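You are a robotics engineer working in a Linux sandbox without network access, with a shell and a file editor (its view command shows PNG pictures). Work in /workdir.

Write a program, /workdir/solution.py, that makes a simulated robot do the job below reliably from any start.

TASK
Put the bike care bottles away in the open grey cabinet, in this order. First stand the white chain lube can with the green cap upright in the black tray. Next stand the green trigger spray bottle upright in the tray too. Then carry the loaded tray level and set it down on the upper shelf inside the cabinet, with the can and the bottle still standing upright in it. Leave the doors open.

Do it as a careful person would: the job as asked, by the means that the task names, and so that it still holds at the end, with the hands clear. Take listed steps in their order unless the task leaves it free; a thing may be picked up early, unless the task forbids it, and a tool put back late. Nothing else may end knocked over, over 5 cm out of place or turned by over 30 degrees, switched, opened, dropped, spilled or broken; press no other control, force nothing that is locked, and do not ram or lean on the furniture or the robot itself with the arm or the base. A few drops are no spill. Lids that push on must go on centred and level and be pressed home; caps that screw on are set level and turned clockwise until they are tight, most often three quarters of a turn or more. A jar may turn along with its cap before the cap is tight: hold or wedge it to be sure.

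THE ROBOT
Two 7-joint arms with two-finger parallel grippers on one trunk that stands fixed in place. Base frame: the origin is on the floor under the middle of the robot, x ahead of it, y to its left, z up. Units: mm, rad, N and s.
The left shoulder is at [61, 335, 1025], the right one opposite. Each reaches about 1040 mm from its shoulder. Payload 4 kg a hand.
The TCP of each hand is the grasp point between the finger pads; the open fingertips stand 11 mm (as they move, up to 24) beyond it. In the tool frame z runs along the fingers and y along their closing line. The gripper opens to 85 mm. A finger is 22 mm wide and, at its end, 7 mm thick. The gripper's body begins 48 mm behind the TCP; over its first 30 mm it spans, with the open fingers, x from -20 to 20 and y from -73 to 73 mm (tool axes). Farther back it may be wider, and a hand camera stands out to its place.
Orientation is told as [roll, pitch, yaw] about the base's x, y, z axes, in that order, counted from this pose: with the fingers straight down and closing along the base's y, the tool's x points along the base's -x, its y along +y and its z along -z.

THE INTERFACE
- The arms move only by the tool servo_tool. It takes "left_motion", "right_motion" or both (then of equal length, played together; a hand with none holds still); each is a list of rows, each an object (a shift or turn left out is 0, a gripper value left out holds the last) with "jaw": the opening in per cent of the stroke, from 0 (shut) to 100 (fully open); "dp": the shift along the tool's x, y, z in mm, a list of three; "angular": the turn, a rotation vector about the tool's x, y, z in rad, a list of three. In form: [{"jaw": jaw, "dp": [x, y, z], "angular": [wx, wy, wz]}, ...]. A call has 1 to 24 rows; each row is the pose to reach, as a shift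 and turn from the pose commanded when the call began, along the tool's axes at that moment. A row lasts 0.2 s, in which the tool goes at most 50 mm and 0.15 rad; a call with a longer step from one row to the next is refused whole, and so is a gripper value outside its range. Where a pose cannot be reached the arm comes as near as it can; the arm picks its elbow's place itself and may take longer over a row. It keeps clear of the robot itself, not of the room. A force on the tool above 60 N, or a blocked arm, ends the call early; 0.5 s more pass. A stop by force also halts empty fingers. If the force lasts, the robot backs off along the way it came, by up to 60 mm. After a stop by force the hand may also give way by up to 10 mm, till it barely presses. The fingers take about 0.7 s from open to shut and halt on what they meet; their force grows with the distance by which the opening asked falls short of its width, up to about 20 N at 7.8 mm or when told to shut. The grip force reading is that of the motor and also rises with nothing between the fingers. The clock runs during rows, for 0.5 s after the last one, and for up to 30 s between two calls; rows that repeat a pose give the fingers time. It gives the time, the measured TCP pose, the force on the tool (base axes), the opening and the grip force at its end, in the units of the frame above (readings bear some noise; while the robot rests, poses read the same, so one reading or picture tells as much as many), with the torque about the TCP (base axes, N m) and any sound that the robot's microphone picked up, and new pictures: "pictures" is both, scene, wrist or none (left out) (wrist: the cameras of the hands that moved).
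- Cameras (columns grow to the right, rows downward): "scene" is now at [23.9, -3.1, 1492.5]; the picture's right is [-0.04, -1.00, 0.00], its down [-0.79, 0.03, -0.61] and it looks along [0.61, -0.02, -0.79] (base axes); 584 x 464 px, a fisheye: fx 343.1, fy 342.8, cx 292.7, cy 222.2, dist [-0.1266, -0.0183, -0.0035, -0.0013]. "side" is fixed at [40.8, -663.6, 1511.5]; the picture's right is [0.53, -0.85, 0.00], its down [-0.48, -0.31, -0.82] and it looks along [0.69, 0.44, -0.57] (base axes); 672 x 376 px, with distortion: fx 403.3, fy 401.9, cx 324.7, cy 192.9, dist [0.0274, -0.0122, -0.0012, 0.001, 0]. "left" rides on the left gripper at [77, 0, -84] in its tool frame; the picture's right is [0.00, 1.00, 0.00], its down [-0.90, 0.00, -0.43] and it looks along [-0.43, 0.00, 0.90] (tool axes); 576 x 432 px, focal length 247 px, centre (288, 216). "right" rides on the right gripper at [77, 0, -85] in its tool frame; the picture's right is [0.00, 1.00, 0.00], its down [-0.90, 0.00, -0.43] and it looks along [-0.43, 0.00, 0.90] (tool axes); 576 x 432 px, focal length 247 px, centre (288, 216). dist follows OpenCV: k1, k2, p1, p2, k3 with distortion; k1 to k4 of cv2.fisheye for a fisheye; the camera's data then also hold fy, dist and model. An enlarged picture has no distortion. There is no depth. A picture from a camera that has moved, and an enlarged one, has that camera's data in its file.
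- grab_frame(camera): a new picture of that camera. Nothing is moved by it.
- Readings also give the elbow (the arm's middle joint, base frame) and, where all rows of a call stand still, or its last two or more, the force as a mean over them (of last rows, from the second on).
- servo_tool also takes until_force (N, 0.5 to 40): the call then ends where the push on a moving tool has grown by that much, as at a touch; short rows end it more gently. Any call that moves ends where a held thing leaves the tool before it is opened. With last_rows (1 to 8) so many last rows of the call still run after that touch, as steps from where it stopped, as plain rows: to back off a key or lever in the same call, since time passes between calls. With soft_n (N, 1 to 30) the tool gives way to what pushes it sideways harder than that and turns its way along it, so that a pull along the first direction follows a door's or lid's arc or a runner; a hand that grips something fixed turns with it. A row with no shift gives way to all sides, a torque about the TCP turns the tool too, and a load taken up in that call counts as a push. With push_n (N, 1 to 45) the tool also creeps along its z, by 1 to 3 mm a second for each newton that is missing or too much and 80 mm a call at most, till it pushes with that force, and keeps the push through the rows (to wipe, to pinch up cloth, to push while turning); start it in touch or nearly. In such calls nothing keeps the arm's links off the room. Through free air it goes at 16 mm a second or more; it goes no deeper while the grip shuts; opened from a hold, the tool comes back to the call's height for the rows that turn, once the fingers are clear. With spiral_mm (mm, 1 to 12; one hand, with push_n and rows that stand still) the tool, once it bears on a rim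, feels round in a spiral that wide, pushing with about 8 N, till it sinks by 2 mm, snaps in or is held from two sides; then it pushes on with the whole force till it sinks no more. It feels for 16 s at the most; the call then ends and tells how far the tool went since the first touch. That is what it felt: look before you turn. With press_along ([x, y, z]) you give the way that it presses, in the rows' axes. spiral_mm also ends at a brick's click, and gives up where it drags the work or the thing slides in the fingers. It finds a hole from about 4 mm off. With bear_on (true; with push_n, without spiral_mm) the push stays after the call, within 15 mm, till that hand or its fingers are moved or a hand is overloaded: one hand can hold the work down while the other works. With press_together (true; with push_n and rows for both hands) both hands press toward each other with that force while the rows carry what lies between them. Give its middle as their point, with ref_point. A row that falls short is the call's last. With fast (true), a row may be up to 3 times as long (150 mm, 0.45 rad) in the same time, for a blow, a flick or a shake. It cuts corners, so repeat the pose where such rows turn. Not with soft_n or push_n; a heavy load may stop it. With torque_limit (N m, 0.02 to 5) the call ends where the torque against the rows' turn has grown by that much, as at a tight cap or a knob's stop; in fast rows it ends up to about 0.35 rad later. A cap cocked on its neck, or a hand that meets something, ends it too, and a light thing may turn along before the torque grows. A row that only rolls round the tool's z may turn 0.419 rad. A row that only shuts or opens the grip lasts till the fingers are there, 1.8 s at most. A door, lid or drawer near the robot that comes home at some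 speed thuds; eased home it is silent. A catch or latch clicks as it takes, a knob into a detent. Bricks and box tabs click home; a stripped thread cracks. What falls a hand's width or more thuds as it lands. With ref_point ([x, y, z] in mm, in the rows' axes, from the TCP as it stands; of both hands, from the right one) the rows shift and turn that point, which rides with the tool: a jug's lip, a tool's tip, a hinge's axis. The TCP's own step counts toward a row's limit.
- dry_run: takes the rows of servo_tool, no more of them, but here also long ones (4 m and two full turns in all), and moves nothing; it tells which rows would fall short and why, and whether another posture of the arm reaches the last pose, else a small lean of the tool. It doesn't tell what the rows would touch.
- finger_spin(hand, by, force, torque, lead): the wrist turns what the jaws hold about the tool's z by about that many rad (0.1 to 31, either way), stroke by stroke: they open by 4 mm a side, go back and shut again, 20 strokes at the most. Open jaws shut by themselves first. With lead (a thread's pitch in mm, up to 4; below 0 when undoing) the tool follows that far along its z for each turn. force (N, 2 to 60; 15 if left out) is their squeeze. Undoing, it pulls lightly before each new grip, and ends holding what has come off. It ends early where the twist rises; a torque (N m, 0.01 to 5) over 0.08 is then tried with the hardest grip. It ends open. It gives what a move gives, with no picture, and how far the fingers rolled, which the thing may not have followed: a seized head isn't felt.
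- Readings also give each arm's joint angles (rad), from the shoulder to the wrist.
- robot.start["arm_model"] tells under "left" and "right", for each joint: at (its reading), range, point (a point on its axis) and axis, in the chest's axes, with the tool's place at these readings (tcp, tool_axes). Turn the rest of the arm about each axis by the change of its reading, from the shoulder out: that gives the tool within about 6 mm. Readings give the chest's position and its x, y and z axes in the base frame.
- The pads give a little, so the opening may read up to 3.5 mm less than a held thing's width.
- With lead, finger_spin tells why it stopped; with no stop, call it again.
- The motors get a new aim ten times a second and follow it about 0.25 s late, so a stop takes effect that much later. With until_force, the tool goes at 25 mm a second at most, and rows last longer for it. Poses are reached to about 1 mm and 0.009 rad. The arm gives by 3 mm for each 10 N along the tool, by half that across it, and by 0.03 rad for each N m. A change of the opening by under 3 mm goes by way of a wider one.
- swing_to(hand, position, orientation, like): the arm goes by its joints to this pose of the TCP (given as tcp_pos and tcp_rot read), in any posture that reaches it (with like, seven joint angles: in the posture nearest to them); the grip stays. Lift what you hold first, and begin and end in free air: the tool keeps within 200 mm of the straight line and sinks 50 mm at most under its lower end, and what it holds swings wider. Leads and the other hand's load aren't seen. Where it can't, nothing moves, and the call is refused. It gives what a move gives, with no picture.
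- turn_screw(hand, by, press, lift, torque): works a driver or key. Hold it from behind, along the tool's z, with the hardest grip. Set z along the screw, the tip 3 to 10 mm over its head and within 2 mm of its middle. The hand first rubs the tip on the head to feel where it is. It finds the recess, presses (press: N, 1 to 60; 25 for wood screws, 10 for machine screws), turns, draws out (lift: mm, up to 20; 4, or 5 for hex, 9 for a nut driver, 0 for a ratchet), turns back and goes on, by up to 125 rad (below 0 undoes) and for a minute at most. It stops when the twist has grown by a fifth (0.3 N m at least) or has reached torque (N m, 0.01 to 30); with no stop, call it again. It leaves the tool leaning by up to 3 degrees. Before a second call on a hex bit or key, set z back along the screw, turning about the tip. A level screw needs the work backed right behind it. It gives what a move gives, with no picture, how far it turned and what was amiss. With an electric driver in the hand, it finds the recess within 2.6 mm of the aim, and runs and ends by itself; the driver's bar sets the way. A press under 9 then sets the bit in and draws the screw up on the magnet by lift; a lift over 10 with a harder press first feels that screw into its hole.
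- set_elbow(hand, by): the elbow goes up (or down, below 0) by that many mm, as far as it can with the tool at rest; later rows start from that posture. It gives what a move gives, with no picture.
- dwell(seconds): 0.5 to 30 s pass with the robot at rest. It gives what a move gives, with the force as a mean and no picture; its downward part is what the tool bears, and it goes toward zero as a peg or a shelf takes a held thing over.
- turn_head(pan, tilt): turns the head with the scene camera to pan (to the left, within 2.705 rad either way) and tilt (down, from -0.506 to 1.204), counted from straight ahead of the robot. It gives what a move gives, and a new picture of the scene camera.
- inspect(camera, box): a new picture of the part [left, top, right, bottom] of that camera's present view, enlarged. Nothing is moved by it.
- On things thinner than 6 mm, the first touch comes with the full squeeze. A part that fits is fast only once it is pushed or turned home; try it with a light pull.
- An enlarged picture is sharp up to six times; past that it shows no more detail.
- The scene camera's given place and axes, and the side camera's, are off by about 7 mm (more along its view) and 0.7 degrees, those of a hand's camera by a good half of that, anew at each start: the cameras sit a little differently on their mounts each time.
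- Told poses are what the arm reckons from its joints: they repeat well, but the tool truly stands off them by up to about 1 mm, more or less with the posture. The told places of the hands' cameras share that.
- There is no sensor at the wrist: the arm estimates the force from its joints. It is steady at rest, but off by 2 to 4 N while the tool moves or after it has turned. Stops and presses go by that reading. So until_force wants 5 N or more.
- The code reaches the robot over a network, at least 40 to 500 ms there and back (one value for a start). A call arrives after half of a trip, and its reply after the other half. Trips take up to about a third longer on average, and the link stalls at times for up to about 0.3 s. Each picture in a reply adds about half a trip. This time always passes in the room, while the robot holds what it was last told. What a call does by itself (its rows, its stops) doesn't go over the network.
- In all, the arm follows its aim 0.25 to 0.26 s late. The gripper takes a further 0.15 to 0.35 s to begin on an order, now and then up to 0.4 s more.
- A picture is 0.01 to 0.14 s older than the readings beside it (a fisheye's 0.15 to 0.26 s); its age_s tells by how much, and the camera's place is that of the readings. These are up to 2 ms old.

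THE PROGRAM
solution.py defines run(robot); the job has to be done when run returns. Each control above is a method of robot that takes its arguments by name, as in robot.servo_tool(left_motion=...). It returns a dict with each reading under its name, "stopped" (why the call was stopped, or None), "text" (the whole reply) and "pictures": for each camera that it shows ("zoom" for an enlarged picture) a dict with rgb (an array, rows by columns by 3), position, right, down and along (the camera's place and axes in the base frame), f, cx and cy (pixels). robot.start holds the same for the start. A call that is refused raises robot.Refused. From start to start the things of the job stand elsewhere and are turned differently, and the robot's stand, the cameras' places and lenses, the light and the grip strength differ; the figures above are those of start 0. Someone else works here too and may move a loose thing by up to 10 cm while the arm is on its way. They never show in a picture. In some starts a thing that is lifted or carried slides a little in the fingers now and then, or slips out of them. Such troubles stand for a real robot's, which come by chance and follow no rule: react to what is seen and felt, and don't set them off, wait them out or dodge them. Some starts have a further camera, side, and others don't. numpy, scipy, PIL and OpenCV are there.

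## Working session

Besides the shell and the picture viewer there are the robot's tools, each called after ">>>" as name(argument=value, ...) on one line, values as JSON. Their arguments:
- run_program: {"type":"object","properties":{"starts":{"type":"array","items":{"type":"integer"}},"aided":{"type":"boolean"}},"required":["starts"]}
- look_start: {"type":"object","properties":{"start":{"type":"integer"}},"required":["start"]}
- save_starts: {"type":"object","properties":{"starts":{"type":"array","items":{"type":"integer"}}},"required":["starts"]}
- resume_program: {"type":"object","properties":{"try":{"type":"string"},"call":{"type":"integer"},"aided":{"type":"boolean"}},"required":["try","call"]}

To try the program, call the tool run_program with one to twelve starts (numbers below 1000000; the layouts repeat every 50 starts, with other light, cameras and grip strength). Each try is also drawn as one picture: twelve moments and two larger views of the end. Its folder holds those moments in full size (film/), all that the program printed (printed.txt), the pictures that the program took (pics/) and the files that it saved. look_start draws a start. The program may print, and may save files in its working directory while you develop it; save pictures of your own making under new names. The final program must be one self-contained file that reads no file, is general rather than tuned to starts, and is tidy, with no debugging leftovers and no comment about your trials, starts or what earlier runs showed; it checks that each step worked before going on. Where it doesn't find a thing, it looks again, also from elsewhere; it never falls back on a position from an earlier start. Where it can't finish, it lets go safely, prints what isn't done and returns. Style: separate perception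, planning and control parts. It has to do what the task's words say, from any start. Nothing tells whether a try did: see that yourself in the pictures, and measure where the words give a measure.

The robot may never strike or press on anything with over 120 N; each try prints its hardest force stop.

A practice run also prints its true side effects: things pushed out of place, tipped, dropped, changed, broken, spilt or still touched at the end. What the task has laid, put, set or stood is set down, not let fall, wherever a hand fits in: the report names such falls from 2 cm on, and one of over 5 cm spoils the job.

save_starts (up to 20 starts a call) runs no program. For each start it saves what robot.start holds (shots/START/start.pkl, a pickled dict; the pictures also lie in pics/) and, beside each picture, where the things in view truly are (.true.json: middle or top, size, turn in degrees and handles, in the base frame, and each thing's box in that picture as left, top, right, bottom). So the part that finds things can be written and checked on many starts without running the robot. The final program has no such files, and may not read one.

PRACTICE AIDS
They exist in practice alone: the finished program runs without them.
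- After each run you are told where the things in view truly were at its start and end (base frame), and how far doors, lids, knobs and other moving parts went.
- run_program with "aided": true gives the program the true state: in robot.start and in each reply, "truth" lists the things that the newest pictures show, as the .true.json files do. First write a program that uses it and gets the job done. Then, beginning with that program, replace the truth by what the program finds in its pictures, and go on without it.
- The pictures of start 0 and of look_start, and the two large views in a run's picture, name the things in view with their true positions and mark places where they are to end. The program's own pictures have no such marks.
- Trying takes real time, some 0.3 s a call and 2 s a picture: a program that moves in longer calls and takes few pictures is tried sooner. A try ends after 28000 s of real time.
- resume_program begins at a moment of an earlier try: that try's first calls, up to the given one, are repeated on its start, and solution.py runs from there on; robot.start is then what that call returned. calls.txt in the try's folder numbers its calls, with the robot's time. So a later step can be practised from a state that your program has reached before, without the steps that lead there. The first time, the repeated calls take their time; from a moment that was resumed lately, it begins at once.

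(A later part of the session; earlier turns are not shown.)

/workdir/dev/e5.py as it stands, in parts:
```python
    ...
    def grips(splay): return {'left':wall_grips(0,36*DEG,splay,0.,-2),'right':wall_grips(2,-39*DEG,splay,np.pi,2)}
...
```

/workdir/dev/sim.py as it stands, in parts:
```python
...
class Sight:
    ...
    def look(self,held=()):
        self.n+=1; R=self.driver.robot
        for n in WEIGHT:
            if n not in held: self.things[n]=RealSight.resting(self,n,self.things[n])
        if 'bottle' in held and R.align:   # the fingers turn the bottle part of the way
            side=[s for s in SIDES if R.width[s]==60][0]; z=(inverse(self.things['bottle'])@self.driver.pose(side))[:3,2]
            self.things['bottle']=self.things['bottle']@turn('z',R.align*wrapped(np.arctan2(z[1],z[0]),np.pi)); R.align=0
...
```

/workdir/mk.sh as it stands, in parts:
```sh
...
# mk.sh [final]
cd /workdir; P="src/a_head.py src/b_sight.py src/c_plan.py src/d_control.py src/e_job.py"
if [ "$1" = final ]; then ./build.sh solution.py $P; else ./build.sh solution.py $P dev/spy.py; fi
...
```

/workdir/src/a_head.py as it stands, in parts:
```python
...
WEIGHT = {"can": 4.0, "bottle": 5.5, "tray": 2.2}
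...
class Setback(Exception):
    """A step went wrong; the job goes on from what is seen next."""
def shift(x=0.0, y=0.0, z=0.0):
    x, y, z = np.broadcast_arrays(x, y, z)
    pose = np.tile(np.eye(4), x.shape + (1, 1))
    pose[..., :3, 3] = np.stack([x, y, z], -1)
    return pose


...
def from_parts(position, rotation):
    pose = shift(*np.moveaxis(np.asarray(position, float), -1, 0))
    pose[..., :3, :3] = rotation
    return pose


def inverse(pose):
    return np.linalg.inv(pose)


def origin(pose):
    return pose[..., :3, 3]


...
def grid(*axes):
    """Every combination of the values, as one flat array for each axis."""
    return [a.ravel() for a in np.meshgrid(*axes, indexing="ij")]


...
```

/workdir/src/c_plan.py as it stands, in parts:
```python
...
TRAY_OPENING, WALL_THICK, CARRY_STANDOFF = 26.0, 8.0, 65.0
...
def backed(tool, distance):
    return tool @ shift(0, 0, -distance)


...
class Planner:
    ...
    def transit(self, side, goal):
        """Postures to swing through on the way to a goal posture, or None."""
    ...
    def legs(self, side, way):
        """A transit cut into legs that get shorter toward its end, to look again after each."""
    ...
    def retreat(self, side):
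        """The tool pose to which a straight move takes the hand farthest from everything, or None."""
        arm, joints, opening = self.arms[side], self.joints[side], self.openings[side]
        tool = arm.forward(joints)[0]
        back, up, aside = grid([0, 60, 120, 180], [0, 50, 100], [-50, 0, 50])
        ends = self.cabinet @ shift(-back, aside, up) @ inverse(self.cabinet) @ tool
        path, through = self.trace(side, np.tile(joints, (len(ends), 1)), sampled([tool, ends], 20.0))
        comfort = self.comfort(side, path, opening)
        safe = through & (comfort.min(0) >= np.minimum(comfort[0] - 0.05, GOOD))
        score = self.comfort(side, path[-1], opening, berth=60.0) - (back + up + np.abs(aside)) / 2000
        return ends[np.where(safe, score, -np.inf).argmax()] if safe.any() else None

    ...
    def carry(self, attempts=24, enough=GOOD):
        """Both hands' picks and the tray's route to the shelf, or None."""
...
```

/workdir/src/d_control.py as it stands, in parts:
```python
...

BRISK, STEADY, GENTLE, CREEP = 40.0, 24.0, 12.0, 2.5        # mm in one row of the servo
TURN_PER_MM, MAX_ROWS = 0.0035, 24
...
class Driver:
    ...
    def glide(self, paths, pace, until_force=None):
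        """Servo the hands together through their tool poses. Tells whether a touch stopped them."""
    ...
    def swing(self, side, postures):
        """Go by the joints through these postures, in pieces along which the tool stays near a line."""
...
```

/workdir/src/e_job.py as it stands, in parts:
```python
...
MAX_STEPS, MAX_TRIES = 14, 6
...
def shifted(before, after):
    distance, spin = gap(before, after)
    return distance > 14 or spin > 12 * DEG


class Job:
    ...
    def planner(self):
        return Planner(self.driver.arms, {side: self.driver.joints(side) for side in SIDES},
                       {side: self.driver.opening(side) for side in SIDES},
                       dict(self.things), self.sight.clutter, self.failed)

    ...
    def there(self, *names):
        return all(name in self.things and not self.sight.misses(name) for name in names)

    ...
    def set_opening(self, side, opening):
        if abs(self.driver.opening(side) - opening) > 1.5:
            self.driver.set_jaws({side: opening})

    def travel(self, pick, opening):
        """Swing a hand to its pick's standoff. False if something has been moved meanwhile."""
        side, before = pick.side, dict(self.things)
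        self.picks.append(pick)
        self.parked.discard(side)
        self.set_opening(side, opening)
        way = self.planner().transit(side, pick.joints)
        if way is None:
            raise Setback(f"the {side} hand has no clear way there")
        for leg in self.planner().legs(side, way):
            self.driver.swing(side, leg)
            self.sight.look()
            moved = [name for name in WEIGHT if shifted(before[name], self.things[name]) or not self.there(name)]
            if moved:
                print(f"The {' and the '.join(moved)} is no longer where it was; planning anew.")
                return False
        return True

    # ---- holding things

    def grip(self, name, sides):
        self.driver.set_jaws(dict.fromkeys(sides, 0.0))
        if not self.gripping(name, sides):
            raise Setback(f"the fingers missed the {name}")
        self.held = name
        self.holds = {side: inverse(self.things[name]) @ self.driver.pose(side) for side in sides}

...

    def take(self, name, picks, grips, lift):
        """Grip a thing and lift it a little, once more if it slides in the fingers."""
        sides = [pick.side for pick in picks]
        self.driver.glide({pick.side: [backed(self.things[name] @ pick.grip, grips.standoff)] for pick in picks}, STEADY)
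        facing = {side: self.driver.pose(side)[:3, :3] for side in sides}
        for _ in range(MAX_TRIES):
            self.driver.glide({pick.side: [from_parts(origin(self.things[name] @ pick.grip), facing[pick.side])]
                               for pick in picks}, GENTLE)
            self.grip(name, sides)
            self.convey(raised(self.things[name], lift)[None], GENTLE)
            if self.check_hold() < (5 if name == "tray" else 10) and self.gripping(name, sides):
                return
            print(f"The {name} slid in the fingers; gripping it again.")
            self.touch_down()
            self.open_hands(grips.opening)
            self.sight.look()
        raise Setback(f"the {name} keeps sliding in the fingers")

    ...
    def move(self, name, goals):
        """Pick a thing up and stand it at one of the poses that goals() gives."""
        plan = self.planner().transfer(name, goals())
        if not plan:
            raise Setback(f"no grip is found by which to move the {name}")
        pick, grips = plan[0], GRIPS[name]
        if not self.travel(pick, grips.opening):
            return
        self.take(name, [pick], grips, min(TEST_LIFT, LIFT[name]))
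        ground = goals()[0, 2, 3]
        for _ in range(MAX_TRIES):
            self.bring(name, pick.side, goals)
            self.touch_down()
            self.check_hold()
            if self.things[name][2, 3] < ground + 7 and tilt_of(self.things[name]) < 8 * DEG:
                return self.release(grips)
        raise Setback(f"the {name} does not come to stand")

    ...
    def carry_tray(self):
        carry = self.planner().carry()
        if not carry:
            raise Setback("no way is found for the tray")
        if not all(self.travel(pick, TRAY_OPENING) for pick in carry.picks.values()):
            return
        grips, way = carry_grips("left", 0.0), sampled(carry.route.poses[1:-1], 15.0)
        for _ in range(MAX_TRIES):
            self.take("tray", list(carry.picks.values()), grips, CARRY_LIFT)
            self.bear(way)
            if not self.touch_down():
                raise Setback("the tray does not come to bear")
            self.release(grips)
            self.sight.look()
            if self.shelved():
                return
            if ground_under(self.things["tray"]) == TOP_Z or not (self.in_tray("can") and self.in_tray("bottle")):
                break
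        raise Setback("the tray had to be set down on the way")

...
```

```bash
cd /workdir && python - <<'E'
p='src/e_job.py'; s=open(p).read()
old=s[s.index('    def travel(self, pick, opening):'):s.index('    # ---- holding things')]
new='''    def travel(self, pick, opening):
        """Swing a hand to its pick's standoff, watching the things on the way."""
        side, before = pick.side, {name: self.things[name] for name in WEIGHT}
        self.picks.append(pick)
        self.parked.discard(side)
        self.set_opening(side, opening)
        way = self.planner().transit(side, pick.joints)
        if way is None:
            raise Setback(f"the {side} hand has no clear way there")
        for leg in self.planner().legs(side, way):
            self.driver.swing(side, leg)
            self.watch(before)

    def watch(self, before):
        """Look again, and break off if one of these things has left the pose that it had."""
        self.sight.look()
        for name, pose in before.items():
            if shifted(pose, self.things[name]) or not self.there(name):
                raise Setback(f"the {name} is no longer where it was")

'''
s=s.replace(old,new)
old=s[s.index('    def take(self, name, picks, grips, lift):'):s.index('            self.grip(name, sides)')]
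new='''    def take(self, name, picks, grips, lift):
        """Close in on a thing, grip it and lift it a little, once more if it slides in the fingers."""
        sides, before = [pick.side for pick in picks], {name: self.things[name]}
        tools = {pick.side: self.things[name] @ pick.grip for pick in picks}
        self.driver.glide({side: backed(tool, grips.standoff * np.array([1, 0.5])) for side, tool in tools.items()},
                          GENTLE)
        self.watch(before)
        for _ in range(MAX_TRIES):
            self.driver.glide({pick.side: [from_parts(origin(self.things[name] @ pick.grip), tools[pick.side][:3, :3])]
                               for pick in picks}, GENTLE)
            self.watch(before)
'''
s=s.replace(old,new)
s=s.replace('''        if not self.travel(pick, grips.opening):
            return
''','''        self.travel(pick, grips.opening)
''')
s=s.replace('''        if not all(self.travel(pick, TRAY_OPENING) for pick in carry.picks.values()):
            return
''','''        for pick in carry.picks.values():
            self.travel(pick, TRAY_OPENING)
''')
open(p,'w').write(s)
p='src/c_plan.py'; s=open(p).read()
s=s.replace('''        back, up, aside = grid([0, 60, 120, 180], [0, 50, 100], [-50, 0, 50])
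        ends = self.cabinet @ shift(-back, aside, up) @ inverse(self.cabinet) @ tool
''','''        back, up, aside, out = grid([0, 60, 120, 180], [0, 50, 100], [-50, 0, 50], [0, 100])
        ends = self.cabinet @ shift(-back, aside, up) @ inverse(self.cabinet) @ backed(tool, out)
''').replace("(back + up + np.abs(aside)) / 2000","(back + up + np.abs(aside) + out) / 2000")
open(p,'w').write(s)
p='src/d_control.py'; s=open(p).read()
s=s.replace("BRISK, STEADY, GENTLE, CREEP = 40.0, 24.0, 12.0, 2.5        # mm in one row of the servo","STEADY, GENTLE, CREEP = 24.0, 12.0, 2.5     # mm in one row of the servo")
open(p,'w').write(s)
E
grep -n BRISK src/* dev/*.py | head; cat dev/sim.py; ./mk.sh
```

```text
"""offline kinematic run of the whole job: python dev/sim.py seed starts..."""
exec(open('/workdir/dev/state.py').read())
def clutter_of(s):
    f=f'/tmp/clut{s}.pkl'
    if not os.path.exists(f):
        R=FakeRobot(); R.start=load(s)[0]; S=RealSight(Driver(R)); S.aim_head=lambda:None; S.find_cabinet(); S.find_clutter()
        pickle.dump([(load(s)[1]['cabinet']@inverse(S.things['cabinet'])@p,h,r) for p,h,r in S.clutter],open(f,'wb'))
    return pickle.load(open(f,'rb'))
RealSight=Sight
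class Sight:
    def __init__(self,d): self.driver=d; self.things={}; self.clutter=[]; self.n=0
    def find_cabinet(self): self.things.update(self.driver.robot.world)
    def look(self,held=()):
        self.n+=1; R=self.driver.robot
        for n in WEIGHT:
            if n not in held: self.things[n]=RealSight.resting(self,n,self.things[n])
        if 'bottle' in held and R.align:   # the fingers turn the bottle part of the way
            side=[s for s in SIDES if R.width[s]==60][0]; z=(inverse(self.things['bottle'])@self.driver.pose(side))[:3,2]
            self.things['bottle']=self.things['bottle']@turn('z',R.align*wrapped(np.arctan2(z[1],z[0]),np.pi)); R.align=0
    def find_clutter(self): self.clutter=self.driver.robot.clutter
    def sees(self,n): return True
    def misses(self,n): return False
class Robot:
    class Refused(Exception): pass
    def __init__(self,s,seed):
        self.start,self.world=load(s); self.clutter=clutter_of(s); self.arms={h:Arm(self.start,h) for h in SIDES}; self.rng=np.random.default_rng(seed*100+s)
        self.q={h:np.array(self.start[h+'_joint angles']) for h in SIDES}; self.width=dict.fromkeys(SIDES,85.); self.swung=0; self.swings=0; self.align=0; self.trail=[]
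        if seed:
            C=self.world['cabinet']
            for n in WEIGHT:
                for _ in range(200):
                    T=shift(*self.rng.uniform(-70,70,2))@self.world[n]@turn('z',self.rng.normal(0,.4)); b=thing_balls(n); p=carried(T,b[:,:3]); l=carried(inverse(C),p)
                    if (np.abs(l[:,:2]-[225,0])+b[:,3:]<[220,370]).all() and (prism_distance(p,[x for m in WEIGHT if m!=n for x in thing_prisms(m,self.world[m])])-b[:,3]).min()>25: self.world[n]=T; break
    def reply(self,stopped=None):
        r={'stopped':stopped}
        for h in SIDES:
            T=self.arms[h].forward(self.q[h])[0]; r.update({h+'_tcp_pos':origin(T),h+'_tcp_rot':Rotation.from_matrix(T[:3,:3]@TOOL_DOWN).as_euler('xyz'),h+'_joint angles':self.q[h],h+'_grip_width':self.width[h]})
        return r
    def swing_to(self,hand,position,orientation,like):
        self.swung+=length(self.q[hand]-like); self.swings+=1; self.q[hand]=np.array(like); self.trail.append((hand,self.q[hand])); return self.reply()
    def servo_tool(self,until_force=None,**m):
        for k,rows in m.items():
            h=k[:-7]; a=self.arms[h]; T0=a.forward(self.q[h])[0]
            for r in rows:
                if 'jaw' in r:
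                    if r['jaw']==0:
                        n=min(WEIGHT,key=lambda n:prism_distance(origin(T0)[None],thing_prisms(n,self.job.things[n]))[0]); self.width[h]=dict(can=65,bottle=60,tray=6)[n]
                        if n=='bottle': self.align=self.rng.uniform(0,.5)
                    else: self.width[h]=r['jaw']*.85
                else:
                    T=T0@displacement(r['dp'],r['angular'])
                    if until_force and T[2,3]<T0[2,3]+(rows[-1] and (T0@displacement(rows[-1]['dp'],rows[-1]['angular']))[2,3]-T0[2,3])+11.5 and abs(self.job.things[self.job.held][2,3]-(T0[2,3]-T[2,3])-(SHELF_Z if T0[2,3]<800 else TOP_Z+2))<8: hit=True; break
                    self.q[h]=a.track(self.q[h],T,4)[0]
            else: hit=False
        return self.reply('force' if hit else None)
def simulate(s,seed=0,verbose=False):
    R=Robot(s,seed); J=R.job=Job(R); J.driver.readings.update(R.reply()); notes=[]; t=time.time()
    global print
    keep=print; print=lambda *a:notes.append(' '.join(map(str,a)))
    olds={n:getattr(Planner,n) for n in('carry','transfer','loading_place')}; plans=[]
    def spy(n):
        def f(P,*a):
            r=olds[n](P,*a)
            if n=='carry' and not a: plans.append('carry %.2f %s'%(r.route.comfort,desc(r.route.poses[-1],P.cabinet)) if r else 'carry -')
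            if n=='transfer' and J.picks==[] and sys._getframe(1).f_code.co_name=='move': plans.append('%s %s %.2f'%(a[0],r[0].side[0],r[1].comfort) if r else a[0]+' -')
            return r
        return f
    for n in olds: setattr(Planner,n,spy(n))
    try: J.do()
    except (Failure,Setback) as e: notes.append('STOP %s'%e)
    finally:
        print=keep
        for n in olds: setattr(Planner,n,olds[n])
    print('%2d %s %3.0fs looks %d swings %d/%.0f'%(s,'ok  ' if not J.undone() else 'FAIL',time.time()-t,J.sight.n,R.swings,R.swung),' | '.join(plans[:6]),*notes[:4],flush=True)
    return J,R
if __name__=='__main__':
    for s in sys.argv[2:]: simulate(int(s),int(sys.argv[1]))
```

>>> run_program(starts=[103,111,112,113,114,116,117,118,131,132,135,137])

```text
start 103: the program ran to its end; ended at 390 s after 232 calls; force stops 0; side effects: none; picture: runs/032_start103/film.png
truly, at the start (base frame, mm): chain lube can middle [799.0, 163.0, 981.0], turned -65.0 degrees; gear tray top [771.0, -84.0, 903.0], turned -53.0 degrees; bike cleaner bottle middle [885.0, -343.0, 1012.0], turned 125.0 degrees; gear tray middle [771.0, -84.0, 917.0], turned -53.0 degrees; top garage cabinet shelf top [777.0, -120.0, 482.0], turned -90.0 degrees
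truly, at the end (base frame, mm): chain lube can middle [740.0, -96.0, 567.0], turned -75.0 degrees; gear tray top [694.0, -86.0, 485.0], turned -100.0 degrees; bike cleaner bottle middle [666.0, -81.0, 598.0], turned 171.0 degrees; gear tray middle [694.0, -86.0, 499.0], turned -100.0 degrees; top garage cabinet shelf top [777.0, -120.0, 482.0], turned -90.0 degrees; bike cleaner bottle trigger middle [697.0, -85.0, 666.0], turned to -0.0 degrees (shut 0.0, open 20.0); lid middle [740.0, -96.0, 639.0], turned -75.0 degrees; masking tape middle [826.0, -224.0, 494.0], turned -88.0 degrees; funnel middle [887.0, -7.0, 544.0], turned -96.0 degrees; left garage cabinet door middle [369.0, 265.0, 470.0], turned to 105.0 degrees (shut 0.0, open 105.0); right garage cabinet door middle [369.0, -506.0, 470.0], turned to 105.0 degrees (shut 0.0, open 105.0)
truly, parts that move: bike cleaner bottle trigger turns from 0 (shut) to 20 (open) degrees: -0 at the start, -0 to -0 on the way, -0 at the end; top tool cabinet drawer slides from 0 (shut) to 375 (open) mm: 0 at the start, 0 to 0 on the way, 0 at the end; second tool cabinet drawer slides from 0 (shut) to 375 (open) mm: 0 at the start, 0 to 0 on the way, 0 at the end; left garage cabinet door turns from 0 (shut) to 105 (open) degrees: 105 at the start, 105 to 105 on the way, 105 at the end; right garage cabinet door turns from 0 (shut) to 105 (open) degrees: 105 at the start, 105 to 105 on the way, 105 at the end
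Setback: a swing went astray (None).
The loaded tray stands on the upper shelf.

start 111: the program crashed; ended at 88 s after 64 calls; force stops 0; side effects: gear tray was dragged, not carried; picture: runs/032_start111/film.png
truly, at the start (base frame, mm): chain lube can middle [866.0, 76.0, 981.0], turned 117.0 degrees; gear tray top [791.0, -203.0, 903.0], turned 173.0 degrees; bike cleaner bottle middle [627.0, -330.0, 1012.0], turned -95.0 degrees; gear tray middle [791.0, -203.0, 917.0], turned 173.0 degrees; top garage cabinet shelf top [777.0, -120.0, 482.0], turned -90.0 degrees; grease remover jug middle [790.0, 550.0, 1094.0], turned -90.0 degrees; lid middle [790.0, 550.0, 1220.0], turned -90.0 degrees; bike cleaner bottle trigger middle [629.0, -299.0, 1080.0], turned to -0.0 degrees (shut 0.0, open 20.0); top tool cabinet drawer middle [662.0, 750.0, 872.0], slid to 0.0 (shut 0.0, open 375.0); second tool cabinet drawer middle [662.0, 750.0, 779.0], slid to 0.0 (shut 0.0, open 375.0)
truly, at the end (base frame, mm): chain lube can middle [866.0, 76.0, 981.0], turned 117.0 degrees; gear tray top [772.0, -143.0, 903.0], turned 173.0 degrees; bike cleaner bottle middle [627.0, -330.0, 1012.0], turned -95.0 degrees; gear tray middle [772.0, -143.0, 917.0], turned 173.0 degrees; top garage cabinet shelf top [777.0, -120.0, 482.0], turned -90.0 degrees; bike cleaner bottle trigger middle [629.0, -299.0, 1080.0], turned to -0.0 degrees (shut 0.0, open 20.0); lid middle [866.0, 76.0, 1053.0], turned 117.0 degrees; funnel middle [836.0, -55.0, 544.0], turned -96.0 degrees
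truly, parts that move: bike cleaner bottle trigger turns from 0 (shut) to 20 (open) degrees: -0 at the start, -0 to -0 on the way, -0 at the end; top tool cabinet drawer slides from 0 (shut) to 375 (open) mm: 0 at the start, 0 to 0 on the way, 0 at the end; second tool cabinet drawer slides from 0 (shut) to 375 (open) mm: 0 at the start, 0 to 0 on the way, 0 at the end
take(name, [pick], grips, min(TEST_LIFT, LIFT[name]))
    ~~~~~~~~~^^^^^^^^^^^^^^^^^^^^^^^^^^^^^^^^^^^^^^^^^^^^^^^^^
  File "solution.py", line 1807, in g
    t=time.process_time(); r=f(self,*a,**k)
                             ~^^^^^^^^^^^^^
  File "solution.py", line 1662, in take
    self.watch(before)
    ~~~~~~~~~~^^^^^^^^
  File "solution.py", line 1600, in watch
    self.sight.look()
    ~~~~~~~~~~~~~~~^^
  File "solution.py", line 600, in look
    self.digest(pictures, held)
    ~~~~~~~~~~~^^^^^^^^^^^^^^^^
  File "solution.py", line 1798, in digest
    _digest(self,pictures,held); LOG.append(0); C=self.things['cabinet']
    ~~~~~~~^^^^^^^^^^^^^^^^^^^^
  File "solution.py", line 621, in digest
    if name not in held and self.found_elsewhere(name):
                            ~~~~~~~~~~~~~~~~~~~~^^^^^^
  File "solution.py", line 713, in found_elsewhere
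    found = self.search_top(name)
  File "solution.py", line 704, in search_top
    pose = self.resting(name, self.likeliest(name, found, 5.0))
                              ~~~~~~~~~~~~~~^^^^^^^^^^^^^^^^^^
  File "solution.py", line 670, in likeliest
    return max(poses, key=lambda pose: (self.evidence(name, pose, margin) - 0.3).sum())
  File "solution.py", line 670, in <lambda>
    return max(poses, key=lambda pose: (self.evidence(name, pose, margin) - 0.3).sum())
                                        ~~~~~~~~~~~~~^^^^^^^^^^^^^^^^^^^^
  File "solution.py", line 654, in evidence
    return np.concatenate([view.agreement(outline, margin)[0] for view, outline in self.outlines(name, pose)])
                                                                                   ~~~~~~~~~~~~~^^^^^^^^^^^^
  File "solution.py", line 651, in outlines
    return [(view, view.outline(EDGES[name], pose, np.vstack(balls), prisms)) for view in self.views.values()]
                   ~~~~~~~~~~~~^^^^^^^^^^^^^^^^^^^^^^^^^^^^^^^^^^^^^^^^^^^^^
  File "solution.py", line 515, in outline
    shown = self.contains(pixels) & ((points - eye) @ self.pose[:3, 2] > 20) & ~blocked(eye, points, balls, prisms)
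                                                                                ~~~~~~~^^^^^^^^^^^^^^^^^^^^^^^^^^^^
  File "solution.py", line 451, in blocked
    crossings = (np.array([3 - half, half - 3])[:, None] - start) / (np.array(ends) - start + 1e-9)
                                                                     ~~~~~~~~~~~~~~~^~~~~~~
ValueError: operands could not be broadcast together with shapes (0,) (3,)

start 112: the program ran to its end; ended at 272 s after 223 calls; force stops 0; side effects: none; picture: runs/032_start112/film.png
truly, at the start (base frame, mm): chain lube can middle [622.0, -103.0, 981.0], turned -130.0 degrees; gear tray top [895.0, -66.0, 903.0], turned -10.0 degrees; bike cleaner bottle middle [846.0, -235.0, 1012.0], turned 6.0 degrees; gear tray middle [895.0, -66.0, 917.0], turned -10.0 degrees; top garage cabinet shelf top [777.0, -120.0, 482.0], turned -90.0 degrees; lid middle [622.0, -103.0, 1053.0], turned -130.0 degrees; bike cleaner bottle trigger middle [816.0, -238.0, 1080.0], turned to -0.0 degrees (shut 0.0, open 20.0)
truly, at the end (base frame, mm): chain lube can middle [745.0, -65.0, 567.0], turned -132.0 degrees; gear tray top [699.0, -58.0, 485.0], turned -100.0 degrees; bike cleaner bottle middle [656.0, -48.0, 598.0], turned -11.0 degrees; gear tray middle [699.0, -58.0, 499.0], turned -100.0 degrees; top garage cabinet shelf top [777.0, -120.0, 482.0], turned -90.0 degrees; bike cleaner bottle trigger middle [625.0, -42.0, 666.0], turned to -0.0 degrees (shut 0.0, open 20.0); lid middle [745.0, -65.0, 639.0], turned -132.0 degrees; masking tape middle [826.0, -224.0, 494.0], turned -88.0 degrees; left garage cabinet door middle [369.0, 265.0, 470.0], turned to 105.0 degrees (shut 0.0, open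 105.0); funnel middle [901.0, -7.0, 544.0], turned -96.0 degrees; right garage cabinet door middle [369.0, -506.0, 470.0], turned to 105.0 degrees (shut 0.0, open 105.0)
truly, parts that move: bike cleaner bottle trigger turns from 0 (shut) to 20 (open) degrees: -0 at the start, -0 to -0 on the way, -0 at the end; top tool cabinet drawer slides from 0 (shut) to 375 (open) mm: 0 at the start, 0 to 0 on the way, 0 at the end; second tool cabinet drawer slides from 0 (shut) to 375 (open) mm: 0 at the start, 0 to 0 on the way, 0 at the end; third tool cabinet drawer slides from 0 (shut) to 375 (open) mm: 0 at the start, 0 to 0 on the way, 0 at the end; left garage cabinet door turns from 0 (shut) to 105 (open) degrees: 105 at the start, 105 to 105 on the way, 105 at the end; right garage cabinet door turns from 0 (shut) to 105 (open) degrees: 105 at the start, 105 to 105 on the way, 105 at the end
   slid tray 15 look 9
The loaded tray stands on the upper shelf.

start 113: the program ran to its end; ended at 224 s after 227 calls; force stops 0; side effects: none; picture: runs/032_start113/film.png
truly, at the start (base frame, mm): chain lube can middle [847.0, 205.0, 981.0], turned -64.0 degrees; gear tray top [700.0, -215.0, 903.0], turned 180.0 degrees; bike cleaner bottle middle [861.0, -205.0, 1012.0], turned 17.0 degrees; gear tray middle [700.0, -215.0, 917.0], turned 180.0 degrees; top garage cabinet shelf top [777.0, -120.0, 482.0], turned -90.0 degrees; grease remover jug middle [790.0, 550.0, 1094.0], turned -90.0 degrees; lid middle [790.0, 550.0, 1220.0], turned -90.0 degrees; top tool cabinet drawer middle [662.0, 750.0, 872.0], slid to 0.0 (shut 0.0, open 375.0); second tool cabinet drawer middle [662.0, 750.0, 779.0], slid to 0.0 (shut 0.0, open 375.0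); microfibre cloth middle [760.0, 879.0, 963.0], its own corners [[929.0, 1044.0, 963.0], [605.0, 1046.0, 964.0], [597.0, 723.0, 963.0], [920.0, 721.0, 965.0]], 100% lying open
truly, at the end (base frame, mm): chain lube can middle [688.0, -140.0, 985.0], turned -64.0 degrees; gear tray top [641.0, -138.0, 903.0], turned -91.0 degrees; bike cleaner bottle middle [864.0, -203.0, 1012.0], turned 22.0 degrees; gear tray middle [641.0, -138.0, 917.0], turned -91.0 degrees; top garage cabinet shelf top [777.0, -120.0, 482.0], turned -90.0 degrees; grease remover jug middle [790.0, 550.0, 1094.0], turned -90.0 degrees; lid middle [790.0, 550.0, 1220.0], turned -90.0 degrees
truly, parts that move: top tool cabinet drawer slides from 0 (shut) to 375 (open) mm: 0 at the start, 0 to 0 on the way, 0 at the end; second tool cabinet drawer slides from 0 (shut) to 375 (open) mm: 0 at the start, 0 to 0 on the way, 0 at the end; bike cleaner bottle trigger turns from 0 (shut) to 20 (open) degrees: -0 at the start, -0 to -0 on the way, -0 at the end
Setback: the tray is no longer where it was.
Setback: there is no way on with the bottle.
Setback: no grip is found by which to move the bottle.
Setback: no grip is found by which to move the bottle.
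Setback: no grip is found by which to move the bottle.
Setback: no grip is found by which to move the bottle.
Setback: no grip is found by which to move the bottle.
Setback: no grip is found by which to move the bottle.
Setback: no grip is found by which to move the bottle.
Setback: no grip is found by which to move the bottle.
Setback: no grip is found by which to move the bottle.
Setback: no grip is found by which to move the bottle.
Stopping: too many steps went wrong.
Not done: the bottle is not seen standing in the tray; the tray is not seen on the shelf.

start 114: the program ran to its end; ended at 380 s after 291 calls; force stops 0; side effects: none; picture: runs/032_start114/film.png
truly, at the start (base frame, mm): chain lube can middle [660.0, 69.0, 981.0], turned 68.0 degrees; gear tray top [874.0, -111.0, 903.0], turned -163.0 degrees; bike cleaner bottle middle [689.0, -415.0, 1012.0], turned -26.0 degrees; gear tray middle [874.0, -111.0, 917.0], turned -163.0 degrees; top garage cabinet shelf top [777.0, -120.0, 482.0], turned -90.0 degrees; bike cleaner bottle trigger middle [661.0, -401.0, 1080.0], turned to -0.0 degrees (shut 0.0, open 20.0); grease remover jug middle [790.0, 550.0, 1094.0], turned -90.0 degrees; lid middle [790.0, 550.0, 1220.0], turned -90.0 degrees; top tool cabinet drawer middle [662.0, 750.0, 872.0], slid to 0.0 (shut 0.0, open 375.0); lid middle [660.0, 69.0, 1053.0], turned 68.0 degrees; second tool cabinet drawer middle [662.0, 750.0, 779.0], slid to 0.0 (shut 0.0, open 375.0); microfibre cloth middle [760.0, 879.0, 963.0], its own corners [[929.0, 1044.0, 963.0], [605.0, 1046.0, 964.0], [597.0, 723.0, 963.0], [920.0, 721.0, 965.0]], 100% lying open
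truly, at the end (base frame, mm): chain lube can middle [742.0, -33.0, 567.0], turned 79.0 degrees; gear tray top [696.0, -41.0, 485.0], turned -80.0 degrees; bike cleaner bottle middle [650.0, -49.0, 598.0], turned 10.0 degrees; gear tray middle [696.0, -41.0, 499.0], turned -80.0 degrees; top garage cabinet shelf top [777.0, -120.0, 482.0], turned -90.0 degrees; bike cleaner bottle trigger middle [620.0, -55.0, 666.0], turned to -0.0 degrees (shut 0.0, open 20.0); lid middle [742.0, -33.0, 639.0], turned 79.0 degrees; masking tape middle [826.0, -224.0, 494.0], turned -88.0 degrees; left garage cabinet door middle [369.0, 265.0, 470.0], turned to 105.0 degrees (shut 0.0, open 105.0); funnel middle [913.0, -7.0, 544.0], turned -96.0 degrees; right garage cabinet door middle [369.0, -506.0, 470.0], turned to 105.0 degrees (shut 0.0, open 105.0)
truly, parts that move: bike cleaner bottle trigger turns from 0 (shut) to 20 (open) degrees: -0 at the start, -0 to -0 on the way, -0 at the end; top tool cabinet drawer slides from 0 (shut) to 375 (open) mm: 0 at the start, 0 to 0 on the way, 0 at the end; second tool cabinet drawer slides from 0 (shut) to 375 (open) mm: 0 at the start, 0 to 0 on the way, 0 at the end; left garage cabinet door turns from 0 (shut) to 105 (open) degrees: 105 at the start, 105 to 105 on the way, 105 at the end; right garage cabinet door turns from 0 (shut) to 105 (open) degrees: 105 at the start, 105 to 105 on the way, 105 at the end
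   slid tray 13 look 9
Setback: the tray is slipping out of the fingers.
   slid can 5 look 19
Setback: a swing went astray (None).
   slid bottle 26 look 30
The bottle slid in the fingers; gripping it again.
   slid bottle 25 look 33
The bottle slid in the fingers; gripping it again.
Setback: the bottle is no longer where it was.
The loaded tray stands on the upper shelf.

start 116: the program ran to its end; ended at 303 s after 279 calls; force stops 0; side effects: none; picture: runs/032_start116/film.png
truly, at the start (base frame, mm): chain lube can middle [607.0, 141.0, 981.0], turned 137.0 degrees; gear tray top [688.0, -65.0, 903.0], turned 37.0 degrees; bike cleaner bottle middle [850.0, -446.0, 1012.0], turned -29.0 degrees; gear tray middle [688.0, -65.0, 917.0], turned 37.0 degrees; top garage cabinet shelf top [777.0, -170.0, 482.0], turned -90.0 degrees; lid middle [607.0, 141.0, 1053.0], turned 137.0 degrees; top tool cabinet drawer middle [661.0, 700.0, 872.0], slid to 0.0 (shut 0.0, open 375.0); grease remover jug middle [790.0, 500.0, 1094.0], turned -90.0 degrees
truly, at the end (base frame, mm): chain lube can middle [736.0, -158.0, 567.0], turned 127.0 degrees; gear tray top [689.0, -150.0, 485.0], turned 79.0 degrees; bike cleaner bottle middle [645.0, -143.0, 598.0], turned -9.0 degrees; gear tray middle [689.0, -150.0, 499.0], turned 79.0 degrees; top garage cabinet shelf top [777.0, -170.0, 482.0], turned -90.0 degrees; bike cleaner bottle trigger middle [615.0, -138.0, 666.0], turned to -0.0 degrees (shut 0.0, open 20.0); lid middle [736.0, -158.0, 639.0], turned 127.0 degrees; masking tape middle [826.0, -274.0, 494.0], turned -88.0 degrees; funnel middle [836.0, -2.0, 544.0], turned -96.0 degrees; left garage cabinet door middle [369.0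, 215.0, 470.0], turned to 105.0 degrees (shut 0.0, open 105.0); right garage cabinet door middle [369.0, -556.0, 470.0], turned to 105.0 degrees (shut 0.0, open 105.0)
truly, parts that move: top tool cabinet drawer slides from 0 (shut) to 375 (open) mm: 0 at the start, 0 to 0 on the way, 0 at the end; bike cleaner bottle trigger turns from 0 (shut) to 20 (open) degrees: -0 at the start, -0 to -0 on the way, -0 at the end; left garage cabinet door turns from 0 (shut) to 105 (open) degrees: 105 at the start, 105 to 105 on the way, 105 at the end; right garage cabinet door turns from 0 (shut) to 105 (open) degrees: 105 at the start, 105 to 105 on the way, 105 at the end
   slid tray -5 look 8
   slid tray 9 look 9
   slid can 62 look 19
Setback: the can is slipping out of the fingers.
   slid can 22 look 27
The can slid in the fingers; gripping it again.
   slid tray 9 look 55
The loaded tray stands on the upper shelf.

start 117: the program ran to its end; ended at 207 s after 172 calls; force stops 0; side effects: none; picture: runs/032_start117/film.png
truly, at the start (base frame, mm): chain lube can middle [925.0, 209.0, 981.0], turned 61.0 degrees; gear tray top [740.0, -204.0, 903.0], turned -82.0 degrees; bike cleaner bottle middle [791.0, -379.0, 1012.0], turned -64.0 degrees; gear tray middle [740.0, -204.0, 917.0], turned -82.0 degrees; top garage cabinet shelf top [777.0, -120.0, 482.0], turned -90.0 degrees; grease remover jug middle [790.0, 550.0, 1094.0], turned -90.0 degrees; lid middle [790.0, 550.0, 1220.0], turned -90.0 degrees; top tool cabinet drawer middle [662.0, 750.0, 872.0], slid to 0.0 (shut 0.0, open 375.0); bike cleaner bottle trigger middle [777.0, -351.0, 1080.0], turned to -0.0 degrees (shut 0.0, open 20.0); second tool cabinet drawer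 middle [662.0, 750.0, 779.0], slid to 0.0 (shut 0.0, open 375.0)
truly, at the end (base frame, mm): chain lube can middle [745.0, -64.0, 567.0], turned 7.0 degrees; gear tray top [698.0, -55.0, 485.0], turned -101.0 degrees; bike cleaner bottle middle [655.0, -47.0, 598.0], turned -7.0 degrees; gear tray middle [698.0, -55.0, 499.0], turned -101.0 degrees; top garage cabinet shelf top [777.0, -120.0, 482.0], turned -90.0 degrees; bike cleaner bottle trigger middle [625.0, -43.0, 666.0], turned to -0.0 degrees (shut 0.0, open 20.0); lid middle [745.0, -64.0, 639.0], turned 7.0 degrees; left garage cabinet door middle [369.0, 265.0, 470.0], turned to 105.0 degrees (shut 0.0, open 105.0); masking tape middle [826.0, -224.0, 494.0], turned -88.0 degrees; funnel middle [893.0, -7.0, 544.0], turned -96.0 degrees; right garage cabinet door middle [369.0, -506.0, 470.0], turned to 105.0 degrees (shut 0.0, open 105.0)
truly, parts that move: top tool cabinet drawer slides from 0 (shut) to 375 (open) mm: 0 at the start, 0 to 0 on the way, 0 at the end; bike cleaner bottle trigger turns from 0 (shut) to 20 (open) degrees: -0 at the start, -0 to -0 on the way, -0 at the end; second tool cabinet drawer slides from 0 (shut) to 375 (open) mm: 0 at the start, 0 to 0 on the way, 0 at the end; left garage cabinet door turns from 0 (shut) to 105 (open) degrees: 105 at the start, 105 to 105 on the way, 105 at the end; right garage cabinet door turns from 0 (shut) to 105 (open) degrees: 105 at the start, 105 to 105 on the way, 105 at the end
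   slid tray -6 look 34
The loaded tray stands on the upper shelf.

start 118: the program ran to its end; ended at 288 s after 220 calls; force stops 0; side effects: none; picture: runs/032_start118/film.png
truly, at the start (base frame, mm): chain lube can middle [608.0, -84.0, 981.0], turned 171.0 degrees; gear tray top [779.0, -197.0, 903.0], turned 2.0 degrees; bike cleaner bottle middle [627.0, -364.0, 1012.0], turned 80.0 degrees; gear tray middle [779.0, -197.0, 917.0], turned 2.0 degrees; top garage cabinet shelf top [777.0, -120.0, 482.0], turned -90.0 degrees; lid middle [608.0, -84.0, 1053.0], turned 171.0 degrees; bike cleaner bottle trigger middle [622.0, -394.0, 1080.0], turned to -0.0 degrees (shut 0.0, open 20.0)
truly, at the end (base frame, mm): chain lube can middle [717.0, -114.0, 567.0], turned 157.0 degrees; gear tray top [670.0, -115.0, 485.0], turned 90.0 degrees; bike cleaner bottle middle [643.0, -112.0, 598.0], turned -179.0 degrees; gear tray middle [670.0, -115.0, 499.0], turned 90.0 degrees; top garage cabinet shelf top [777.0, -120.0, 482.0], turned -90.0 degrees; bike cleaner bottle trigger middle [674.0, -112.0, 666.0], turned to -0.0 degrees (shut 0.0, open 20.0); lid middle [717.0, -114.0, 639.0], turned 157.0 degrees; masking tape middle [826.0, -224.0, 494.0], turned -88.0 degrees; funnel middle [836.0, -62.0, 544.0], turned -96.0 degrees; left garage cabinet door middle [369.0, 265.0, 470.0], turned to 105.0 degrees (shut 0.0, open 105.0); right garage cabinet door middle [369.0, -506.0, 470.0], turned to 105.0 degrees (shut 0.0, open 105.0)
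truly, parts that move: bike cleaner bottle trigger turns from 0 (shut) to 20 (open) degrees: -0 at the start, -0 to -0 on the way, -0 at the end; top tool cabinet drawer slides from 0 (shut) to 375 (open) mm: 0 at the start, 0 to 0 on the way, 0 at the end; second tool cabinet drawer slides from 0 (shut) to 375 (open) mm: 0 at the start, 0 to 0 on the way, 0 at the end; left garage cabinet door turns from 0 (shut) to 105 (open) degrees: 105 at the start, 105 to 105 on the way, 105 at the end; right garage cabinet door turns from 0 (shut) to 105 (open) degrees: 105 at the start, 105 to 105 on the way, 105 at the end
   slid tray 6 look 9
The loaded tray stands on the upper shelf.

start 131: the program ran to its end; ended at 307 s after 219 calls; force stops 0; side effects: none; picture: runs/032_start131/film.png
truly, at the start (base frame, mm): chain lube can middle [620.0, -2.0, 981.0], turned 134.0 degrees; gear tray top [789.0, 42.0, 903.0], turned -14.0 degrees; bike cleaner bottle middle [689.0, -218.0, 1012.0], turned 6.0 degrees; gear tray middle [789.0, 42.0, 917.0], turned -14.0 degrees; top garage cabinet shelf top [777.0, -120.0, 482.0], turned -90.0 degrees; bike cleaner bottle trigger middle [659.0, -221.0, 1080.0], turned to -0.0 degrees (shut 0.0, open 20.0); lid middle [620.0, -2.0, 1053.0], turned 134.0 degrees
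truly, at the end (base frame, mm): chain lube can middle [723.0, -119.0, 567.0], turned 150.0 degrees; gear tray top [674.0, -117.0, 485.0], turned 90.0 degrees; bike cleaner bottle middle [629.0, -116.0, 598.0], turned 2.0 degrees; gear tray middle [674.0, -117.0, 499.0], turned 90.0 degrees; top garage cabinet shelf top [777.0, -120.0, 482.0], turned -90.0 degrees; bike cleaner bottle trigger middle [598.0, -116.0, 666.0], turned to -0.0 degrees (shut 0.0, open 20.0); lid middle [723.0, -119.0, 639.0], turned 150.0 degrees; funnel middle [836.0, 90.0, 544.0], turned -96.0 degrees; masking tape middle [826.0, -224.0, 494.0], turned -88.0 degrees; right garage cabinet door middle [369.0, -506.0, 470.0], turned to 105.0 degrees (shut 0.0, open 105.0); left garage cabinet door middle [369.0, 265.0, 470.0], turned to 105.0 degrees (shut 0.0, open 105.0)
truly, parts that move: bike cleaner bottle trigger turns from 0 (shut) to 20 (open) degrees: -0 at the start, -0 to -0 on the way, -0 at the end; left garage cabinet door turns from 0 (shut) to 105 (open) degrees: 105 at the start, 105 to 105 on the way, 105 at the end; right garage cabinet door turns from 0 (shut) to 105 (open) degrees: 105 at the start, 105 to 105 on the way, 105 at the end
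The loaded tray stands on the upper shelf.

start 132: the program ran to its end; ended at 207 s after 178 calls; force stops 0; side effects: none; picture: runs/032_start132/film.png
truly, at the start (base frame, mm): chain lube can middle [711.0, 49.0, 981.0], turned -22.0 degrees; gear tray top [686.0, -180.0, 903.0], turned 133.0 degrees; bike cleaner bottle middle [697.0, -448.0, 1012.0], turned 67.0 degrees; gear tray middle [686.0, -180.0, 917.0], turned 133.0 degrees; top garage cabinet shelf top [777.0, -120.0, 482.0], turned -90.0 degrees; grease remover jug middle [790.0, 550.0, 1094.0], turned -90.0 degrees; lid middle [790.0, 550.0, 1220.0], turned -90.0 degrees; top tool cabinet drawer middle [662.0, 750.0, 872.0], slid to 0.0 (shut 0.0, open 375.0); bike cleaner bottle trigger middle [685.0, -476.0, 1080.0], turned to -0.0 degrees (shut 0.0, open 20.0); second tool cabinet drawer middle [662.0, 750.0, 779.0], slid to 0.0 (shut 0.0, open 375.0)
truly, at the end (base frame, mm): chain lube can middle [720.0, -157.0, 567.0], turned -64.0 degrees; gear tray top [673.0, -159.0, 485.0], turned 92.0 degrees; bike cleaner bottle middle [646.0, -161.0, 598.0], turned -177.0 degrees; gear tray middle [673.0, -159.0, 499.0], turned 92.0 degrees; top garage cabinet shelf top [777.0, -120.0, 482.0], turned -90.0 degrees; bike cleaner bottle trigger middle [677.0, -159.0, 666.0], turned to -0.0 degrees (shut 0.0, open 20.0); lid middle [720.0, -157.0, 639.0], turned -64.0 degrees; funnel middle [765.0, -7.0, 544.0], turned -96.0 degrees; masking tape middle [832.0, -224.0, 494.0], turned -88.0 degrees; right garage cabinet door middle [369.0, -506.0, 470.0], turned to 105.0 degrees (shut 0.0, open 105.0); left garage cabinet door middle [369.0, 265.0, 470.0], turned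 to 105.0 degrees (shut 0.0, open 105.0)
truly, parts that move: top tool cabinet drawer slides from 0 (shut) to 375 (open) mm: 0 at the start, 0 to 0 on the way, 0 at the end; bike cleaner bottle trigger turns from 0 (shut) to 20 (open) degrees: -0 at the start, -0 to -0 on the way, -0 at the end; second tool cabinet drawer slides from 0 (shut) to 375 (open) mm: 0 at the start, 0 to 0 on the way, 0 at the end; left garage cabinet door turns from 0 (shut) to 105 (open) degrees: 105 at the start, 105 to 105 on the way, 105 at the end; right garage cabinet door turns from 0 (shut) to 105 (open) degrees: 105 at the start, 105 to 105 on the way, 105 at the end
   slid tray 5 look 34
The loaded tray stands on the upper shelf.

start 135: the program ran to its end; ended at 275 s after 208 calls; force stops 0; side effects: lubricant can tipped; cleaner tipped; cleaner was dropped, not set down; bike cleaner bottle was let fall 19 cm into its place; picture: runs/032_start135/film.png
truly, at the start (base frame, mm): chain lube can middle [598.0, 168.0, 981.0], turned -66.0 degrees; gear tray top [827.0, -252.0, 903.0], turned -6.0 degrees; bike cleaner bottle middle [635.0, -370.0, 1012.0], turned 163.0 degrees; gear tray middle [827.0, -252.0, 917.0], turned -6.0 degrees; top garage cabinet shelf top [777.0, -170.0, 482.0], turned -90.0 degrees; grease remover jug middle [790.0, 500.0, 1094.0], turned -90.0 degrees; lid middle [790.0, 500.0, 1220.0], turned -90.0 degrees; bike cleaner bottle trigger middle [664.0, -378.0, 1080.0], turned to -0.0 degrees (shut 0.0, open 20.0); top tool cabinet drawer middle [661.0, 700.0, 872.0], slid to 0.0 (shut 0.0, open 375.0); second tool cabinet drawer middle [661.0, 700.0, 779.0], slid to 0.0 (shut 0.0, open 375.0); lid middle [598.0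, 168.0, 1053.0], turned -66.0 degrees; microfibre cloth middle [760.0, 829.0, 963.0], its own corners [[929.0, 994.0, 963.0], [605.0, 996.0, 964.0], [597.0, 673.0, 963.0], [920.0, 671.0, 965.0]], 100% lying open
truly, at the end (base frame, mm): chain lube can middle [841.0, 92.0, 933.0], turned -33.0 degrees; gear tray top [646.0, -29.0, 903.0], turned -129.0 degrees; bike cleaner bottle middle [670.0, -203.0, 923.0], turned 101.0 degrees; gear tray middle [646.0, -29.0, 917.0], turned -129.0 degrees; top garage cabinet shelf top [777.0, -170.0, 482.0], turned -90.0 degrees; lid middle [790.0, 500.0, 1220.0], turned -90.0 degrees; grease remover jug middle [790.0, 500.0, 1094.0], turned -90.0 degrees; lid middle [880.0, 153.0, 933.0], turned -33.0 degrees
truly, parts that move: bike cleaner bottle trigger turns from 0 (shut) to 20 (open) degrees: -0 at the start, -0 to -0 on the way, -0 at the end; top tool cabinet drawer slides from 0 (shut) to 375 (open) mm: 0 at the start, 0 to 0 on the way, 0 at the end; second tool cabinet drawer slides from 0 (shut) to 375 (open) mm: 0 at the start, 0 to 0 on the way, 0 at the end
   slid can 63 look 19
Setback: the can is slipping out of the fingers.
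Setback: a move ended early (stopped in row 5 (right hand): the held thing left the tool; the commanded pose is now the measured one).
Stopping: the can and the bottle cannot be found standing on the cabinet.
Not done: the can is not seen standing in the tray; the bottle is not seen standing in the tray; the tray is not seen on the shelf.

start 137: the program ran to its end; ended at 417 s after 308 calls; force stops 0; side effects: none; picture: runs/032_start137/film.png
truly, at the start (base frame, mm): chain lube can middle [778.0, 127.0, 981.0], turned 116.0 degrees; gear tray top [816.0, -71.0, 903.0], turned 97.0 degrees; bike cleaner bottle middle [774.0, -425.0, 1012.0], turned 157.0 degrees; gear tray middle [816.0, -71.0, 917.0], turned 97.0 degrees; top garage cabinet shelf top [777.0, -120.0, 482.0], turned -90.0 degrees; lid middle [790.0, 550.0, 1220.0], turned -90.0 degrees
truly, at the end (base frame, mm): chain lube can middle [722.0, -164.0, 567.0], turned 119.0 degrees; gear tray top [674.0, -162.0, 485.0], turned 90.0 degrees; bike cleaner bottle middle [645.0, -160.0, 598.0], turned 180.0 degrees; gear tray middle [674.0, -162.0, 499.0], turned 90.0 degrees; top garage cabinet shelf top [777.0, -120.0, 482.0], turned -90.0 degrees; bike cleaner bottle trigger middle [676.0, -160.0, 666.0], turned to -0.0 degrees (shut 0.0, open 20.0); lid middle [722.0, -164.0, 639.0], turned 119.0 degrees; funnel middle [765.0, -7.0, 544.0], turned -96.0 degrees; right garage cabinet door middle [369.0, -506.0, 470.0], turned to 105.0 degrees (shut 0.0, open 105.0); masking tape middle [830.0, -224.0, 494.0], turned -88.0 degrees; left garage cabinet door middle [369.0, 265.0, 470.0], turned to 105.0 degrees (shut 0.0, open 105.0)
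truly, parts that move: bike cleaner bottle trigger turns from 0 (shut) to 20 (open) degrees: -0 at the start, -0 to -0 on the way, -0 at the end; right garage cabinet door turns from 0 (shut) to 105 (open) degrees: 105 at the start, 105 to 105 on the way, 105 at the end; left garage cabinet door turns from 0 (shut) to 105 (open) degrees: 105 at the start, 105 to 105 on the way, 105 at the end
Setback: the tray is no longer where it was.
   slid can 24 look 23
The can slid in the fingers; gripping it again.
Setback: a move ended early (stopped in row 10 (right hand): the held thing left the tool; the commanded pose is now the measured one).
   slid tray 7 look 60
   slid tray -6 look 61
The loaded tray stands on the upper shelf.
```

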